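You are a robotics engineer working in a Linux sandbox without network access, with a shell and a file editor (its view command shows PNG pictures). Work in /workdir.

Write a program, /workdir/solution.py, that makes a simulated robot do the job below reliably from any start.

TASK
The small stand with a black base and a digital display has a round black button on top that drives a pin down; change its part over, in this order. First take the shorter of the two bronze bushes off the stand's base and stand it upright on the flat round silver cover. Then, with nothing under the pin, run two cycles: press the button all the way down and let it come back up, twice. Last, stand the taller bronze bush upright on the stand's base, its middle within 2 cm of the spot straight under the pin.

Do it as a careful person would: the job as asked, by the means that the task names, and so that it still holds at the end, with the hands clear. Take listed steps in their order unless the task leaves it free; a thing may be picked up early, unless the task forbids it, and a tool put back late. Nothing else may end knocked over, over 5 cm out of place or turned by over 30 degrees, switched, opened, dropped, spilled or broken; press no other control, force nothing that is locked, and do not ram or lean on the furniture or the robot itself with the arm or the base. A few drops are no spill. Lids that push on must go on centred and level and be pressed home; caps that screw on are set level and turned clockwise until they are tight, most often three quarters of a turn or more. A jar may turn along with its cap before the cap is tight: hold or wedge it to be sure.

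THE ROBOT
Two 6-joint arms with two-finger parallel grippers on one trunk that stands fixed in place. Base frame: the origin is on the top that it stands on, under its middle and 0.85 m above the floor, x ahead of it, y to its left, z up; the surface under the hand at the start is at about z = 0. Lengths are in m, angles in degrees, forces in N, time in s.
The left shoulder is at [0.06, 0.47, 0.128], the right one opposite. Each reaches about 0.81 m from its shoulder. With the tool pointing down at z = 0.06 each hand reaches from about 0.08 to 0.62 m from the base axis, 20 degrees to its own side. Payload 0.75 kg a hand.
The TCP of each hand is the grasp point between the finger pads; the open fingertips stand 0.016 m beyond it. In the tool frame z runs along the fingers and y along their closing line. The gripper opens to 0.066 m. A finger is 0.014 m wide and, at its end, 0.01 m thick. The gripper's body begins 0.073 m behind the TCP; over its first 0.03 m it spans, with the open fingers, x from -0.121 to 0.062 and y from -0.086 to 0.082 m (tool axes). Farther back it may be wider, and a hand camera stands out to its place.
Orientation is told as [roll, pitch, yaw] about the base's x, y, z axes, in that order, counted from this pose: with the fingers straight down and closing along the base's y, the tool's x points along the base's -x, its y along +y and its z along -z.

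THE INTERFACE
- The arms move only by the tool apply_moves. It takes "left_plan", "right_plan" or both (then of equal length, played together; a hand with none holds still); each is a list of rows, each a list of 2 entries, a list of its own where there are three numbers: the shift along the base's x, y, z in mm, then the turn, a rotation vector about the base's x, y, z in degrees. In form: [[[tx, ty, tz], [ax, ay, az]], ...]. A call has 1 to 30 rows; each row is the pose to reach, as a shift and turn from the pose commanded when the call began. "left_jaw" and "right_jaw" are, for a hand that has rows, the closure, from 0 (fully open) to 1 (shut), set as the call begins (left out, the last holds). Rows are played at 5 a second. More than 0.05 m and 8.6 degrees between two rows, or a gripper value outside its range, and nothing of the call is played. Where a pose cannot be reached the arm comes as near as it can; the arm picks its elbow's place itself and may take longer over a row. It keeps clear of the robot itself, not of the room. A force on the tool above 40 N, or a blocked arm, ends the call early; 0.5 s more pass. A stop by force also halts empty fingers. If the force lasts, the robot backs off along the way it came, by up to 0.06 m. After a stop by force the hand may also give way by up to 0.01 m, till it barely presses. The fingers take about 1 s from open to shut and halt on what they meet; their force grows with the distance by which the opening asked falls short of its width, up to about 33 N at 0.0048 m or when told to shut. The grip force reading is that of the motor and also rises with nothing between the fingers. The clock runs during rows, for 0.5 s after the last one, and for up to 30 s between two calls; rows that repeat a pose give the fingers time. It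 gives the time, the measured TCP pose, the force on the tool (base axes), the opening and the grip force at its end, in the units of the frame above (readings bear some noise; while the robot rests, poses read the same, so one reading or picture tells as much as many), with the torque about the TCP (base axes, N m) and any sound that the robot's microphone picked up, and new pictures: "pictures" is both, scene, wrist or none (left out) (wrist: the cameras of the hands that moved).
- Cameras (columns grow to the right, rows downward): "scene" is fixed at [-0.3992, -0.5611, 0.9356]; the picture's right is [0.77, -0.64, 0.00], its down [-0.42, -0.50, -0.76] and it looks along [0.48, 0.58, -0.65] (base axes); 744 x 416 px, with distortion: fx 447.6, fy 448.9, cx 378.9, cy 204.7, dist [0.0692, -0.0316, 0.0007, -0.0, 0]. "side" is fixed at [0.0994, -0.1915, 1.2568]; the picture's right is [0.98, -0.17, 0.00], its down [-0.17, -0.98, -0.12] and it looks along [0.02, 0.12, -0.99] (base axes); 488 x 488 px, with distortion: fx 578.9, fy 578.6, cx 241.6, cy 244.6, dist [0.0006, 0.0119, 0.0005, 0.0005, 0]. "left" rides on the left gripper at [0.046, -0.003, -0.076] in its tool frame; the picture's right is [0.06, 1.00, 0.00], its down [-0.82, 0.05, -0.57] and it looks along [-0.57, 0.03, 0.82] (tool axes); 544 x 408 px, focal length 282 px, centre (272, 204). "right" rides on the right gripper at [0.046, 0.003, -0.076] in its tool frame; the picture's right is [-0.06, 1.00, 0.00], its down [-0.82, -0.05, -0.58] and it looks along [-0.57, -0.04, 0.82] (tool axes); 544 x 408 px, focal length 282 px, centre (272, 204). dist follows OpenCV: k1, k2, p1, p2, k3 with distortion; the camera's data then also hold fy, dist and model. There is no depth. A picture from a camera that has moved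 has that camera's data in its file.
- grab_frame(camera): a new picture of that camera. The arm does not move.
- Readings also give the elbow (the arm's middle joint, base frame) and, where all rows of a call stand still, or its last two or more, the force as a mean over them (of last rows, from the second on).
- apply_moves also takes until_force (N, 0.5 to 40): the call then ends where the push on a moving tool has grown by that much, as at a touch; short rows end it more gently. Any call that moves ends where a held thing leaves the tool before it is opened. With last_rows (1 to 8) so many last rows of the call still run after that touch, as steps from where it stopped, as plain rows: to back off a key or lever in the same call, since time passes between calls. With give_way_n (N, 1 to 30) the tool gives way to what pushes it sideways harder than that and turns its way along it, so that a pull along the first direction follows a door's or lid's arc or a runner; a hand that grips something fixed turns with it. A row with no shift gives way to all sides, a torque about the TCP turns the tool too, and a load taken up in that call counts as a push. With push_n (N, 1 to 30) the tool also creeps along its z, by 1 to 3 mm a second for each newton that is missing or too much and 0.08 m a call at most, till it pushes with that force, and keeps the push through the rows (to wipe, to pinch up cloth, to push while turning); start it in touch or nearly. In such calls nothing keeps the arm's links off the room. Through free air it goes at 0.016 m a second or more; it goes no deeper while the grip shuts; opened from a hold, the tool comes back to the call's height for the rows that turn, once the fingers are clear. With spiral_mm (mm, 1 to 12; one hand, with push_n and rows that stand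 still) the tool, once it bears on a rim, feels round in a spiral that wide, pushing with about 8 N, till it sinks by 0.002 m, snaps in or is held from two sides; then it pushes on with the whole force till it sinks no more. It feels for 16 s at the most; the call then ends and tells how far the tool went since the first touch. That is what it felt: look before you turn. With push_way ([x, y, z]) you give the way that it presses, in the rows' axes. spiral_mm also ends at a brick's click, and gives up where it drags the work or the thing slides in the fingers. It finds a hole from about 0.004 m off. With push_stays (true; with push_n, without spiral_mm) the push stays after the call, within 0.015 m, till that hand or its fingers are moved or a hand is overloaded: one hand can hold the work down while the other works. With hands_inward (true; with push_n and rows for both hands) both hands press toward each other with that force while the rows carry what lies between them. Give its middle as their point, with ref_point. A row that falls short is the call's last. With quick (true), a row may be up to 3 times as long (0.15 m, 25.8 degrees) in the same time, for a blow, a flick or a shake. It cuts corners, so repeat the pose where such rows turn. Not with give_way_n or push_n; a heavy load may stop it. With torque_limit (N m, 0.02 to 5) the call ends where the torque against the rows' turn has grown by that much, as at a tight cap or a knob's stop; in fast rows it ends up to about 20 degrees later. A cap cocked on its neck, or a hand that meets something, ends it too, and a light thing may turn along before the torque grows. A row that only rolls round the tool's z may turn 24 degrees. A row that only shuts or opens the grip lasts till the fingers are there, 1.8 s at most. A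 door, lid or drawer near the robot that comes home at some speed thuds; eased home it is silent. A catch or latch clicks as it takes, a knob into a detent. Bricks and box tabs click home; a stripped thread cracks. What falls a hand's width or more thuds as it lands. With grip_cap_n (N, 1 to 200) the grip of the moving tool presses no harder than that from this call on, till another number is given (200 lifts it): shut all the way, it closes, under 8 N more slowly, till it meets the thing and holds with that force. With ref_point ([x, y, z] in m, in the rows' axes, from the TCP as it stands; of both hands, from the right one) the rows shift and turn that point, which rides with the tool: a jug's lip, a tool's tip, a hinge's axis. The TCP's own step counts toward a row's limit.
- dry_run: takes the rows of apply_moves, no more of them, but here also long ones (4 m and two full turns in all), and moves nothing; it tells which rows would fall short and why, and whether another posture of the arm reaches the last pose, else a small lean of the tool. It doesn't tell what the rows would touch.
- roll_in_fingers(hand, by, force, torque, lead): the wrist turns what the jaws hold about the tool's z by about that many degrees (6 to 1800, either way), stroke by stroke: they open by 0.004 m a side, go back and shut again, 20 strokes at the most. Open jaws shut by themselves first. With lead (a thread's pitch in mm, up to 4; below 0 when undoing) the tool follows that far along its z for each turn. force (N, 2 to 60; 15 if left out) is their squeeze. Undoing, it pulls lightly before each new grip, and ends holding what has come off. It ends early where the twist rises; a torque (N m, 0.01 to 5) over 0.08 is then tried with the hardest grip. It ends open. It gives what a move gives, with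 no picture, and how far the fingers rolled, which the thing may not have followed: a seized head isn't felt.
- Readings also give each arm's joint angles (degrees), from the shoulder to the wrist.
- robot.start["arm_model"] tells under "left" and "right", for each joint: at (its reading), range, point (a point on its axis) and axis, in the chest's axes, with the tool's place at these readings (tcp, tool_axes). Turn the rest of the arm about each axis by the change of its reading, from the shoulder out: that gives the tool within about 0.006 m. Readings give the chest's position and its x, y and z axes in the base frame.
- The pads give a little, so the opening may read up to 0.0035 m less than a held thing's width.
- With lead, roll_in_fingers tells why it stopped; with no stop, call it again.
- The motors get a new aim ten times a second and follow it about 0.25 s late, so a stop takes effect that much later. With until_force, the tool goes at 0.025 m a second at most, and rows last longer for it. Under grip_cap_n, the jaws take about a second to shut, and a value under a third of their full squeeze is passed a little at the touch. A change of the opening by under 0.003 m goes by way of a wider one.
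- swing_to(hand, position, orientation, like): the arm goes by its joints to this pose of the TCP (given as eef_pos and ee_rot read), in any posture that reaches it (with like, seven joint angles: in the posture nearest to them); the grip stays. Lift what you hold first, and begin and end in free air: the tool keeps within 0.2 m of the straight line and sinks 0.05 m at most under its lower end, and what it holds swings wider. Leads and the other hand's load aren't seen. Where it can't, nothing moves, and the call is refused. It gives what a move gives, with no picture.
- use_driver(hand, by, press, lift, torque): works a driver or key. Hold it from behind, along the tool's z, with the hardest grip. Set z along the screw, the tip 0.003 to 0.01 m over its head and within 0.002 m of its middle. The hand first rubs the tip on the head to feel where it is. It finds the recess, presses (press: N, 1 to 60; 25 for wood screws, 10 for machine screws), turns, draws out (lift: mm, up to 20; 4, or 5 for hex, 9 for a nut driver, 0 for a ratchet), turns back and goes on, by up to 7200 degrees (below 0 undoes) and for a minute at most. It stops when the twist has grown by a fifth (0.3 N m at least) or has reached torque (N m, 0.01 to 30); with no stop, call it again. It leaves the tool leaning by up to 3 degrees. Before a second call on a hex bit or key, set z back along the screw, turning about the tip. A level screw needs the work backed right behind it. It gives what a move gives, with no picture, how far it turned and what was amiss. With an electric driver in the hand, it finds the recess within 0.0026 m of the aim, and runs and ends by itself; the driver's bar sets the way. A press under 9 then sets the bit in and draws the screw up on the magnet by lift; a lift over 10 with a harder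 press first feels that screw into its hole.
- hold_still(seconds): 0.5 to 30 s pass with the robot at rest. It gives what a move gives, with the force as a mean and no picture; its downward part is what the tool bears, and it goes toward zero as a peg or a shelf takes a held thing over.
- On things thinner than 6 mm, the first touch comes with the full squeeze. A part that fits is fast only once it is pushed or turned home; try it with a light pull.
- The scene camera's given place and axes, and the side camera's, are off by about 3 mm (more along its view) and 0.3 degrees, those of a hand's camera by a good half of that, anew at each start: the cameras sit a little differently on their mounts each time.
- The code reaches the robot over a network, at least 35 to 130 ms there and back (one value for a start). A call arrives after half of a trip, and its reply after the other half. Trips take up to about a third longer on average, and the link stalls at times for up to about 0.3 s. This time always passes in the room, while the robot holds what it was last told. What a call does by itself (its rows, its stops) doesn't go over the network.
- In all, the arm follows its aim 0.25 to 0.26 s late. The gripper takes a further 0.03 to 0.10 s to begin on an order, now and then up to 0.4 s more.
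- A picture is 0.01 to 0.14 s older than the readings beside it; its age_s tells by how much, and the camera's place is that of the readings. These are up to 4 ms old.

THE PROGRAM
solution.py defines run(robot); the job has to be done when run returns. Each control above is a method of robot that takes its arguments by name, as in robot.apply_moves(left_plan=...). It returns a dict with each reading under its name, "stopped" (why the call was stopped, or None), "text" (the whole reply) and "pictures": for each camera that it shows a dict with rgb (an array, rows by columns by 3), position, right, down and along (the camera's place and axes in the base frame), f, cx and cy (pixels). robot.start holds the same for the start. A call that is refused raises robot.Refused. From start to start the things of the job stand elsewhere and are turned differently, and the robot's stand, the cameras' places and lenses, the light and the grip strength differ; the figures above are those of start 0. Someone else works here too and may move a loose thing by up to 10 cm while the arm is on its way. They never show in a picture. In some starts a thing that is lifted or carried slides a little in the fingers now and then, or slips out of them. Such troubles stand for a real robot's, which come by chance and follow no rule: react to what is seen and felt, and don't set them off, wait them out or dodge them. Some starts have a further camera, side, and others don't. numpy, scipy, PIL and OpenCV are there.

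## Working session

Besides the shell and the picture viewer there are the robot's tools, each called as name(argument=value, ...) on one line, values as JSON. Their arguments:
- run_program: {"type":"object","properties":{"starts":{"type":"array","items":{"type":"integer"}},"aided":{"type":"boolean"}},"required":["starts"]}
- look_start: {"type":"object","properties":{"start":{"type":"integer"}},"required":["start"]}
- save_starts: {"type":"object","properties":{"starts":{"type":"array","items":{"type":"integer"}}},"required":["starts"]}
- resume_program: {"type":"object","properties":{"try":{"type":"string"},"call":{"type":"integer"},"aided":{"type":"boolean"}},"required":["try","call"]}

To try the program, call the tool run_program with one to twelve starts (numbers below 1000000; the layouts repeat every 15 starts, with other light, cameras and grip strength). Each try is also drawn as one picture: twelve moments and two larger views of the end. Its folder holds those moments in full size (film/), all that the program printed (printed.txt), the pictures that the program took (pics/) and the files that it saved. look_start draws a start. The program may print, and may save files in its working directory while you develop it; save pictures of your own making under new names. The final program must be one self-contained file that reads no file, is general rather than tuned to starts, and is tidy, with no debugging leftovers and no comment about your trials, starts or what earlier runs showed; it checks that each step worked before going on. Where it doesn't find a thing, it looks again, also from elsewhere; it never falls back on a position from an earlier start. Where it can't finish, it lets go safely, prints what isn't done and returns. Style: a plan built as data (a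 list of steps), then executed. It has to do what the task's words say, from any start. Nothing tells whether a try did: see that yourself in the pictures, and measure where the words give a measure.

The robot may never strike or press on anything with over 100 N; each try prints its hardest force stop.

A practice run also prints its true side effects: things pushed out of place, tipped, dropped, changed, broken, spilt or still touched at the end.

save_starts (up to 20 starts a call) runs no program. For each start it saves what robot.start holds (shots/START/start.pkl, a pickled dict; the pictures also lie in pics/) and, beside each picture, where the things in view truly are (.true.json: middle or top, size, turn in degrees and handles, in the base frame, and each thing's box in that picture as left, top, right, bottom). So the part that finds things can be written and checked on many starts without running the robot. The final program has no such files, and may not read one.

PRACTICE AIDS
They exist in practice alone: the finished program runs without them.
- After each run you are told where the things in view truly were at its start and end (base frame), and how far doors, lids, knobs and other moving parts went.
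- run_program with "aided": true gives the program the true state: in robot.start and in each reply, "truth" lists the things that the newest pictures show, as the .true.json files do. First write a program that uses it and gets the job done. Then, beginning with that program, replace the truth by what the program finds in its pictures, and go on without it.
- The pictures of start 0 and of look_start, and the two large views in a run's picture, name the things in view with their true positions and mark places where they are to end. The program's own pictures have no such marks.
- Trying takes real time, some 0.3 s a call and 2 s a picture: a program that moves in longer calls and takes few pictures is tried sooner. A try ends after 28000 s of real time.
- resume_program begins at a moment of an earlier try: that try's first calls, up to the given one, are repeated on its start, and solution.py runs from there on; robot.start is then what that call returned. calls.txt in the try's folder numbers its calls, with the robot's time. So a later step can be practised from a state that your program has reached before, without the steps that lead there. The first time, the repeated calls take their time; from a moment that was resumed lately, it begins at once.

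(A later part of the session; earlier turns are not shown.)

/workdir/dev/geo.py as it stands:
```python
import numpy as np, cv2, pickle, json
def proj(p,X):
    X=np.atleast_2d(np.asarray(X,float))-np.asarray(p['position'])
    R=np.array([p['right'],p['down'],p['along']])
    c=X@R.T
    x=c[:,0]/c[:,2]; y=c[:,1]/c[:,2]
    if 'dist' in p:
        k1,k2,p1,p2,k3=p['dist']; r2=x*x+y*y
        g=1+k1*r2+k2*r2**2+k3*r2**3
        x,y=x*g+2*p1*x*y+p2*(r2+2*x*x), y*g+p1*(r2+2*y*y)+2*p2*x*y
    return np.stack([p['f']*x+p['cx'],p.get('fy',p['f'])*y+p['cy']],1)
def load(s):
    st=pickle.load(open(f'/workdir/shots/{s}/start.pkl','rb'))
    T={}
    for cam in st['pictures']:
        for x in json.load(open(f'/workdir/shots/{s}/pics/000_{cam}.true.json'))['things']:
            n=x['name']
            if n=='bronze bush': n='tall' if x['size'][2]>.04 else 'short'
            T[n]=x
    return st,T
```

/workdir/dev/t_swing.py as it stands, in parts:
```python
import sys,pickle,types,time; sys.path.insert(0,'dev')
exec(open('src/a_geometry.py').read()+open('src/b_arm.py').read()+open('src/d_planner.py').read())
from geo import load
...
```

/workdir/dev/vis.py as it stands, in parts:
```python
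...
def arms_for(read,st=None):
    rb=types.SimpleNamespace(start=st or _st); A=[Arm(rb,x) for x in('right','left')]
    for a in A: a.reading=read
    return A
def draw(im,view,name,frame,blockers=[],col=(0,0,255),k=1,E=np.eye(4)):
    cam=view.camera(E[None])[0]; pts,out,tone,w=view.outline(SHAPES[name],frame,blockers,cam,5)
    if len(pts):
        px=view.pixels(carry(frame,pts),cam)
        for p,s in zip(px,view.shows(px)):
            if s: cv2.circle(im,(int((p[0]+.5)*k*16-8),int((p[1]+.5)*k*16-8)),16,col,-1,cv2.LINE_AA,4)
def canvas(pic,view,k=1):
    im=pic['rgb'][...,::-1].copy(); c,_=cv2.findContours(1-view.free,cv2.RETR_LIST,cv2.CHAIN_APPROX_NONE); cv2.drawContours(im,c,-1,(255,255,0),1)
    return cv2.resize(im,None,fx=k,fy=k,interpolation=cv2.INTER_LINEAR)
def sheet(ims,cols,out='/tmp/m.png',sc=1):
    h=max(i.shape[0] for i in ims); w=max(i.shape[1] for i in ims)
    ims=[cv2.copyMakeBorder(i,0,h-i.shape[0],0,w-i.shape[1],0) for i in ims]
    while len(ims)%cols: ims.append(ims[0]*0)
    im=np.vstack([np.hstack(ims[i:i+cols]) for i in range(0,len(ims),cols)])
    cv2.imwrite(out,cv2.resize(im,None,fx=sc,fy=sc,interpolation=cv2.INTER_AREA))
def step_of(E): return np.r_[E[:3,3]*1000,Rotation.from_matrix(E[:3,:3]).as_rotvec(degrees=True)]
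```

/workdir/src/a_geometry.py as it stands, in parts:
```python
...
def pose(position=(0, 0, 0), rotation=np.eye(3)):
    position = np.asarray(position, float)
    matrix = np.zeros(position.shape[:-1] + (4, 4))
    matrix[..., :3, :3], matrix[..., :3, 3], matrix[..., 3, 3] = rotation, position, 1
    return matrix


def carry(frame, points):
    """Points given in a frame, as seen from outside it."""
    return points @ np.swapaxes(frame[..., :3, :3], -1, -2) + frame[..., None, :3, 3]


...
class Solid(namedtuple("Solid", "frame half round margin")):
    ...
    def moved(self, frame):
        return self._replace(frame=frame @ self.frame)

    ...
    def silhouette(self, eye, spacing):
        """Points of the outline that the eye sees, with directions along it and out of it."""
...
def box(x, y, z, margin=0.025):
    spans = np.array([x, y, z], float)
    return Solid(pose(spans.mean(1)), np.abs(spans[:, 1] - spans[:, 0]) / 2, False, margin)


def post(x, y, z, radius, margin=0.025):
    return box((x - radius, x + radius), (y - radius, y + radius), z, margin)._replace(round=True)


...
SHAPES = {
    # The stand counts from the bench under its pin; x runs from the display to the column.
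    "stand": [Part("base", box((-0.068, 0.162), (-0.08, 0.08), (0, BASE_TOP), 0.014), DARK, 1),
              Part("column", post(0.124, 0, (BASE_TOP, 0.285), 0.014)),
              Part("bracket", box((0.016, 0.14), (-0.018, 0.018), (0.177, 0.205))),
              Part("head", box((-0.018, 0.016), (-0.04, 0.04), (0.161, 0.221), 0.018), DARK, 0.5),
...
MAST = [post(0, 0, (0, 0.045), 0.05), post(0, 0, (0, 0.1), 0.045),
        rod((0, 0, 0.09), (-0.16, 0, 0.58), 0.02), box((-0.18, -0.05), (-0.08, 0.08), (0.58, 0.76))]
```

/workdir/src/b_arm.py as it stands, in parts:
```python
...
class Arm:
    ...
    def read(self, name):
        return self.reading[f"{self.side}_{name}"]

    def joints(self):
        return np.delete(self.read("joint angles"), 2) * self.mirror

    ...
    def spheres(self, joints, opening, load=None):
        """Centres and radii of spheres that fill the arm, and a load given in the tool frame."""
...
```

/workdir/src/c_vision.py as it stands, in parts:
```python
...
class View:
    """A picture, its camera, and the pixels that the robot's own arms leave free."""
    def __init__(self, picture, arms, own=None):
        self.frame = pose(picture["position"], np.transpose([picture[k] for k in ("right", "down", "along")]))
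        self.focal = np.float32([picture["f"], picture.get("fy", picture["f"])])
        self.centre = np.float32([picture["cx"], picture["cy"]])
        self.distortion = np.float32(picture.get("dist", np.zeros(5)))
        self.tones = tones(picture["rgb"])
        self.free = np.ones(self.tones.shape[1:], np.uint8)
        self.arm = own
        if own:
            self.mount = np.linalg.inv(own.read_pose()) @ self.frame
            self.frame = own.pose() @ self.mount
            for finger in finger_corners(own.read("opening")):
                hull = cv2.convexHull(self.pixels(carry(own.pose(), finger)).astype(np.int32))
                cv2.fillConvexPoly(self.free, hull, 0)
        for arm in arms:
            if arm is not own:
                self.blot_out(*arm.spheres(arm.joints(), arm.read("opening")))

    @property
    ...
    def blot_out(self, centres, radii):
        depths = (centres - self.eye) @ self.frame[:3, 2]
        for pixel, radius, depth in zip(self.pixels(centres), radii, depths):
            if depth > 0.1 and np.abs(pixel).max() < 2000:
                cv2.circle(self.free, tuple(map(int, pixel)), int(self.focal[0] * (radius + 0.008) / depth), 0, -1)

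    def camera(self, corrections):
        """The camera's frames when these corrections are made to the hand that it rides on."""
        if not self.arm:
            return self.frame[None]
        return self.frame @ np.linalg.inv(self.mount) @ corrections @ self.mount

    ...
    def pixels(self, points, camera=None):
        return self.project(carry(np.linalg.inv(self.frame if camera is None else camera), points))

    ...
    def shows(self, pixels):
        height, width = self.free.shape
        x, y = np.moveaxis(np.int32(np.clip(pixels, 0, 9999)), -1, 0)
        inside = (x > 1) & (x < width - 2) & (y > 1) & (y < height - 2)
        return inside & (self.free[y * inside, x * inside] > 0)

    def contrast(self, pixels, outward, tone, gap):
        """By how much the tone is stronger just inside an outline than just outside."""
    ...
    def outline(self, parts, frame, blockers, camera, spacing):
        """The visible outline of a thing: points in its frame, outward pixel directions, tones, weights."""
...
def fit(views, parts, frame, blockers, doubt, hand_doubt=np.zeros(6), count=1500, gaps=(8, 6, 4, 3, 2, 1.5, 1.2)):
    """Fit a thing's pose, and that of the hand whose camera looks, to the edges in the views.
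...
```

View /tmp/m.png

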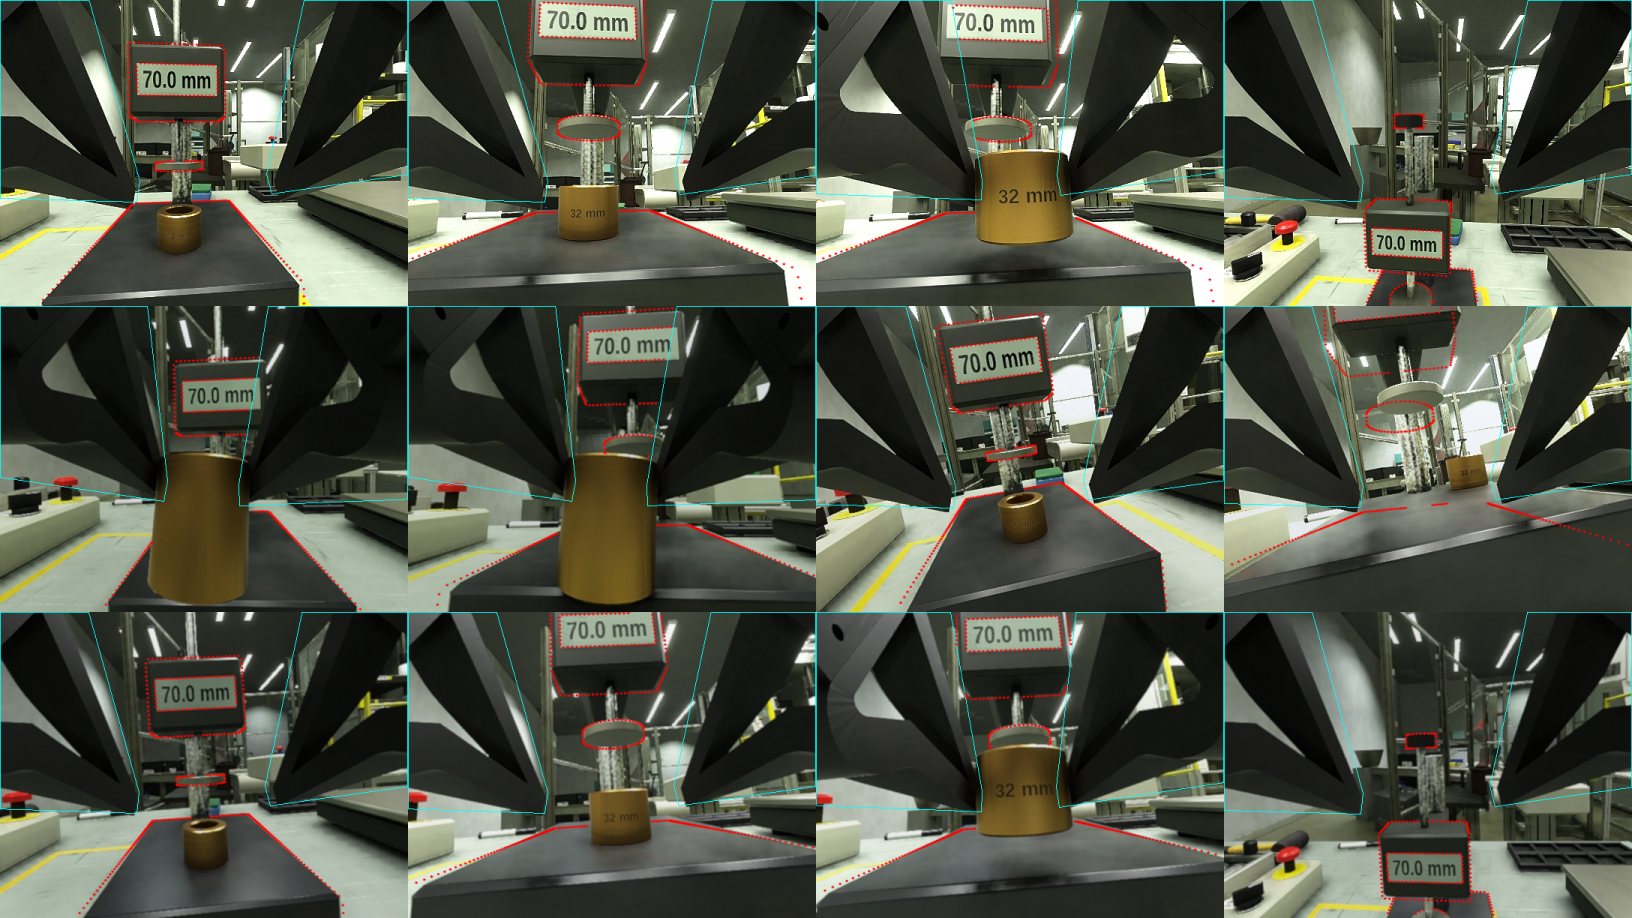

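```bash
cd /workdir; cat > dev/t_dims.py <<'E'
exec(open('dev/vis.py').read())
from scipy.optimize import minimize
D=[]
for run in sys.argv[1:]:
  for e in pickle.load(open(f'runs/{run}/log.pkl','rb')):
    if e['cam'] in('left','right') and e['tag'].startswith(('short_pick_far','tall_put_far','tall_put_near','press_look','tall_done')):
        A=arms_for(e['read']); a=A[e['cam']=='left']; v=View(e['pic'],A,a); w=e['w']
        bl=[SHAPES[n][0].solid.moved(w[n]) for n in('short','tall')]
        F=fit([v],SHAPES['stand'],w['stand'],bl,np.zeros(6),np.array([.008]*3+[2.5]*3)); v.frame=v.camera(F.correction[None])[0]; D.append((v,w['stand'],bl))
names='bx0 bx1 by bz hx0 hx1 hy hz0 hz1 dy dz0 dz1 fz0 fz1 fr kz0 kz1 kr'.split()
p=dict(zip(names,[-.068,.162,.08,.045,-.018,.016,.04,.161,.221,.0333,.178,.204,.115,.121,.022,.297,.309,.014]))
def parts(p):
    g=types.SimpleNamespace(**p); S=list(SHAPES['stand'])
    S[0]=S[0]._replace(solid=box((g.bx0,g.bx1),(-g.by,g.by),(0,g.bz))); S[3]=S[3]._replace(solid=box((g.hx0,g.hx1),(-g.hy,g.hy),(g.hz0,g.hz1)))
    S[4]=S[4]._replace(solid=box((-.0187,-.018),(-g.dy,g.dy),(g.dz0,g.dz1))); S[5]=S[5]._replace(solid=post(0,0,(g.fz0,g.fz1),g.fr)); S[7]=S[7]._replace(solid=post(0,0,(g.kz0,g.kz1),g.kr))
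    return S
def sc(p):
    S=parts(p); r=[]
    for v,f,bl in D:
        pts,out,tone,w=v.outline(S,f,bl,v.frame,3); px=v.pixels(carry(f,pts)); w=w*v.shows(px)
        r.append((w*np.tanh(.6*v.contrast(px,out,tone,1.2))).sum()/w.sum())
    return np.mean(r)
for it in range(3):
    for k in names:
        c=[p[k]+d for d in(0,-.0015,-.0007,.0007,.0015)]; s=[sc({**p,k:x}) for x in c]; p[k]=c[int(np.argmax(s))]
    S=parts(p); ss=[]
    for v,f,bl in D:
        F=fit([v],S,f,bl,np.zeros(6),np.array([.004]*3+[1.5]*3),gaps=(4,3,2,1.5,1.2)); v.frame=v.camera(F.correction[None])[0]; ss.append(F.score)
    print(round(sc(p),3),np.round(ss,2),{k:round(x,4) for k,x in p.items()})
E
python3 dev/t_dims.py 010_start7 010_start2 010_start4 010_start5 009_start1
python3 - <<'E'
s=open('src/c_vision.py').read()
s=s.replace('''        for arm in arms:
            if arm is not own:
                self.blot_out(*arm.spheres(arm.joints(), arm.read("opening")))
''','''        else:
            self.blot_out(MAST_SPHERES[:, :3], MAST_SPHERES[:, 3])
        for arm in arms:
            if arm is not own:
                self.blot_out(*arm.spheres(arm.joints(), arm.read("opening")))
''')
open('src/c_vision.py','w').write(s)
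s=open('src/a_geometry.py').read()
s+='''MAST_SPHERES = np.vstack([[(0, 0, 0.02, 0.048), (0, 0, 0.07, 0.04)],
                          np.linspace((0, 0, 0.09, 0.016), (-0.16, 0, 0.58, 0.02), 24),
                          np.linspace((-0.15, 0, 0.62, 0.04), (-0.1, 0, 0.7, 0.07), 4)])
'''
open('src/a_geometry.py','w').write(s)
E
cat > dev/t_fixed.py <<'E'
exec(open('dev/vis.py').read())
ims=[]
cams=sys.argv[1].split(',')
for s in eval(sys.argv[2]):
    st,T=load(s); A=arms_for(st,st); t=time.time()
    V=[View(st['pictures'][c],A) for c in cams]
    S=fit(V,SHAPES['stand'],pose((.35,0,0)),[],np.array([.06,.2,0,0,0,12]),count=4000)
    C=fit(V,SHAPES['cover'],pose((.1,0,0)),[],np.array([.1,.22,0,0,0,0]),count=4000)
    print(s,'stand %.2f %4.0f'%S[:2],((S.frame[:2,3]-T['gauge table']['top'][:2])*1000).round(),round(step_of(S.frame)[5],1),'cover %.2f %4.0f'%C[:2],((C.frame[:2,3]-T['bearing cover']['centre'][:2])*1000).round(),round(time.time()-t,1))
    im=canvas(st['pictures'][cams[0]],V[0]); draw(im,V[0],'stand',S.frame); draw(im,V[0],'cover',C.frame); ims.append(im)
sheet(ims[:9],3,sc=.72)
E
python3 dev/t_fixed.py scene "range(40)"
```

```text
0.665 [0.84 0.83 0.86 0.72 0.85 0.84 0.78 0.87 0.79 0.84 0.86 0.87 0.89] {'bx0': -0.0673, 'bx1': 0.1627, 'by': 0.0793, 'bz': 0.045, 'hx0': -0.018, 'hx1': 0.0145, 'hy': 0.0385, 'hz0': 0.1625, 'hz1': 0.2225, 'dy': 0.0333, 'dz0': 0.178, 'dz1': 0.204, 'fz0': 0.1157, 'fz1': 0.1217, 'fr': 0.022, 'kz0': 0.297, 'kz1': 0.309, 'kr': 0.0133}
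0.692 [0.85 0.84 0.86 0.72 0.87 0.85 0.79 0.88 0.79 0.84 0.88 0.87 0.9 ] {'bx0': -0.0658, 'bx1': 0.1627, 'by': 0.0786, 'bz': 0.045, 'hx0': -0.0173, 'hx1': 0.016, 'hy': 0.0385, 'hz0': 0.1625, 'hz1': 0.2232, 'dy': 0.0333, 'dz0': 0.178, 'dz1': 0.204, 'fz0': 0.1164, 'fz1': 0.1224, 'fr': 0.022, 'kz0': 0.297, 'kz1': 0.309, 'kr': 0.0133}
0.693 [0.85 0.84 0.86 0.72 0.87 0.85 0.79 0.88 0.78 0.84 0.87 0.87 0.9 ] {'bx0': -0.0658, 'bx1': 0.162, 'by': 0.0786, 'bz': 0.045, 'hx0': -0.0173, 'hx1': 0.0175, 'hy': 0.0385, 'hz0': 0.1625, 'hz1': 0.2225, 'dy': 0.0333, 'dz0': 0.178, 'dz1': 0.204, 'fz0': 0.1164, 'fz1': 0.1224, 'fr': 0.022, 'kz0': 0.297, 'kz1': 0.309, 'kr': 0.0133}
0 stand 0.80  128 [7. 8.] 0.4 cover 0.81   39 [ 5. 10.] 1.5
1 stand 0.83  140 [9. 0.] -0.1 cover 0.87   41 [11.  1.] 1.8
2 stand 0.84  132 [12.  4.] 0.7 cover 0.70   39 [16.  5.] 1.5
3 stand 0.85  127 [-5. -4.] 0.3 cover 0.74   40 [-2. -2.] 1.4
4 stand 0.85  132 [13.  6.] -0.0 cover 0.87   39 [13.  5.] 1.5
5 stand 0.83  134 [-8. 11.] 0.6 cover 0.59   39 [ 4. 14.] 1.5
6 stand 0.63  129 [ 6. -2.] -0.0 cover 0.88   39 [  8. -10.] 1.4
7 stand 0.72  130 [ 9. 13.] 1.0 cover 0.55   39 [14. 19.] 1.4
8 stand 0.87  131 [ 5. -3.] -0.2 cover 0.89   39 [ 4. -5.] 1.3
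9 stand 0.82  125 [-2.  2.] 0.1 cover 0.80   39 [1. 5.] 1.5
10 stand 0.84  125 [-2.  5.] 0.5 cover 0.83   40 [1. 6.] 1.5
11 stand 0.71  124 [-2. 11.] 2.0 cover 0.75   39 [ 2. 14.] 1.5
12 stand 0.88  130 [-1.  2.] 0.8 cover 0.80   39 [5. 2.] 1.5
13 stand 0.74  130 [4. 4.] 1.0 cover 0.68   39 [5. 7.] 1.5
14 stand 0.82  136 [3. 1.] -0.4 cover 0.83   39 [4. 1.] 1.5
15 stand 0.81  129 [2. 8.] 0.6 cover 0.74   39 [ 6. 10.] 1.3
16 stand 0.90  132 [ 4. -1.] 0.1 cover 0.68   39 [12. -3.] 1.4
17 stand 0.89  132 [-2.  5.] -0.1 cover 0.71   39 [3. 2.] 1.5
18 stand 0.75  132 [-1.  6.] -0.7 cover 0.74   23 [-0.  0.] 1.6
19 stand 0.81  125 [-5. -1.] 0.2 cover 0.71   39 [1. 2.] 1.5
20 stand 0.85  130 [-6. -2.] 0.4 cover 0.68   39 [3. 2.] 1.5
21 stand 0.74  102 [12. -9.] -2.7 cover 0.87   39 [ 15. -16.] 1.4
22 stand 0.80  124 [ 1. -2.] 0.4 cover 0.83   39 [ 3. -0.] 1.3
23 stand 0.81  127 [ -4. -11.] 0.3 cover 0.68   39 [ 2. -6.] 1.2
24 stand 0.85  129 [-1.  3.] 0.5 cover 0.74   41 [4. 5.] 1.2
25 stand 0.86  132 [-18.  11.] 0.4 cover 0.82   39 [-9. 10.] 1.1
26 stand 0.85  130 [-0. -2.] 0.8 cover 0.86   39 [ 1. -3.] 1.5
27 stand 0.74  105 [3. 7.] -0.5 cover 0.78   39 [ 6. 12.] 1.4
28 stand 0.73  130 [ 2. 15.] 0.4 cover 0.63   39 [ 5. 16.] 1.3
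29 stand 0.91  132 [-7. -0.] 0.2 cover 0.75   39 [-2. -1.] 1.2
30 stand 0.83  126 [-5.  3.] 1.2 cover 0.84   39 [-2.  4.] 1.5
31 stand 0.84  132 [7. 8.] 0.2 cover 0.68   39 [6. 8.] 1.2
32 stand 0.83  128 [-1. -2.] 0.9 cover 0.79   39 [2. 0.] 1.5
33 stand 0.84  134 [ 4. -3.] 0.5 cover 0.78   42 [ 6. -0.] 1.2
34 stand 0.86  128 [0. 1.] -0.1 cover 0.72   39 [4. 2.] 1.5
35 stand 0.81  131 [-7.  4.] 0.4 cover 0.59   39 [ 3. 12.] 1.5
36 stand 0.59  128 [-3.  6.] 2.4 cover 0.90   39 [1. 1.] 1.3
37 stand 0.77  130 [8. 4.] 1.3 cover 0.73   39 [11.  8.] 1.5
38 stand 0.90  132 [6. 0.] 0.2 cover 0.89   39 [ 8. -2.] 1.5
39 stand 0.89  132 [10. -1.] -0.2 cover 0.87   39 [12. -0.] 1.5
```

View /tmp/m.png

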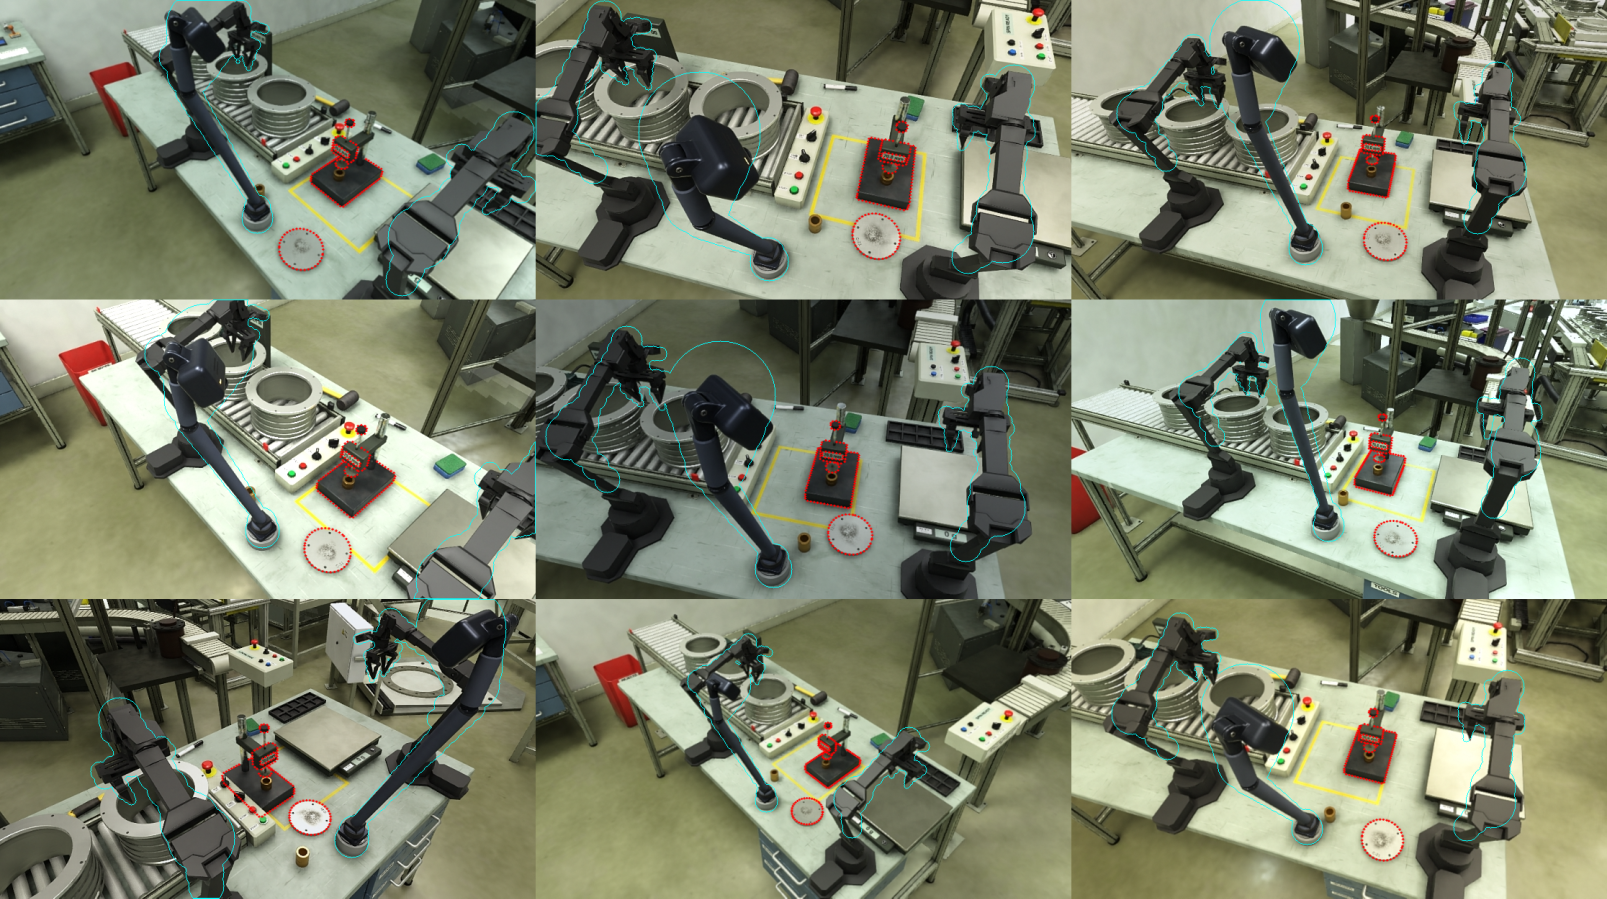

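```bash
cd /workdir; cat > /tmp/z.py <<'E'
exec(open('dev/vis.py').read())
ims=[]
def wire(im,v,solid,o,k,col):
    p,_,_=solid.silhouette(v.eye,.004)
    for q in v.pixels(p): cv2.circle(im,(int((q[0]-o[0]+.5)*k),int((q[1]-o[1]+.5)*k)),1,col,-1)
for s,c in((6,'scene'),(21,'scene'),(3,'scene'),(36,'scene'),(6,'side'),(1,'side')):
    st,T=load(s); A=arms_for(st,st); v=View(st['pictures'][c],A)
    S=fit([v],SHAPES['stand'],pose((*T['gauge table']['top'][:2],0)),[],np.array([.01,.01,0,0,0,2])).frame
    o=(v.pixels(carry(S,np.array([[.06,0,.17]])))[0]-60).astype(int); k=4
    im=cv2.resize(st['pictures'][c]['rgb'][o[1]:o[1]+120,o[0]:o[0]+120,::-1],None,fx=k,fy=k,interpolation=cv2.INTER_CUBIC); im=(255*(im/255)**.6).astype(np.uint8)
    for p in SHAPES['stand'][1:3]: wire(im,v,p.solid.moved(S),o,k,(0,0,255))
    ims.append(im)
for s,c in((6,'scene'),(3,'scene'),(1,'side')):
    st,T=load(s); A=arms_for(st,st); v=View(st['pictures'][c],A)
    o=(v.pixels(np.array([[0,0,.04]]))[0]-40).astype(int); k=6
    im=cv2.resize(st['pictures'][c]['rgb'][o[1]:o[1]+80,o[0]:o[0]+80,::-1],None,fx=k,fy=k,interpolation=cv2.INTER_CUBIC)
    for p in MAST[:2]: wire(im,v,p,o,k,(0,0,255))
    ims.append(im)
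sheet(ims,3,sc=.9)
E
python3 /tmp/z.py
```

```text
(no output)
```

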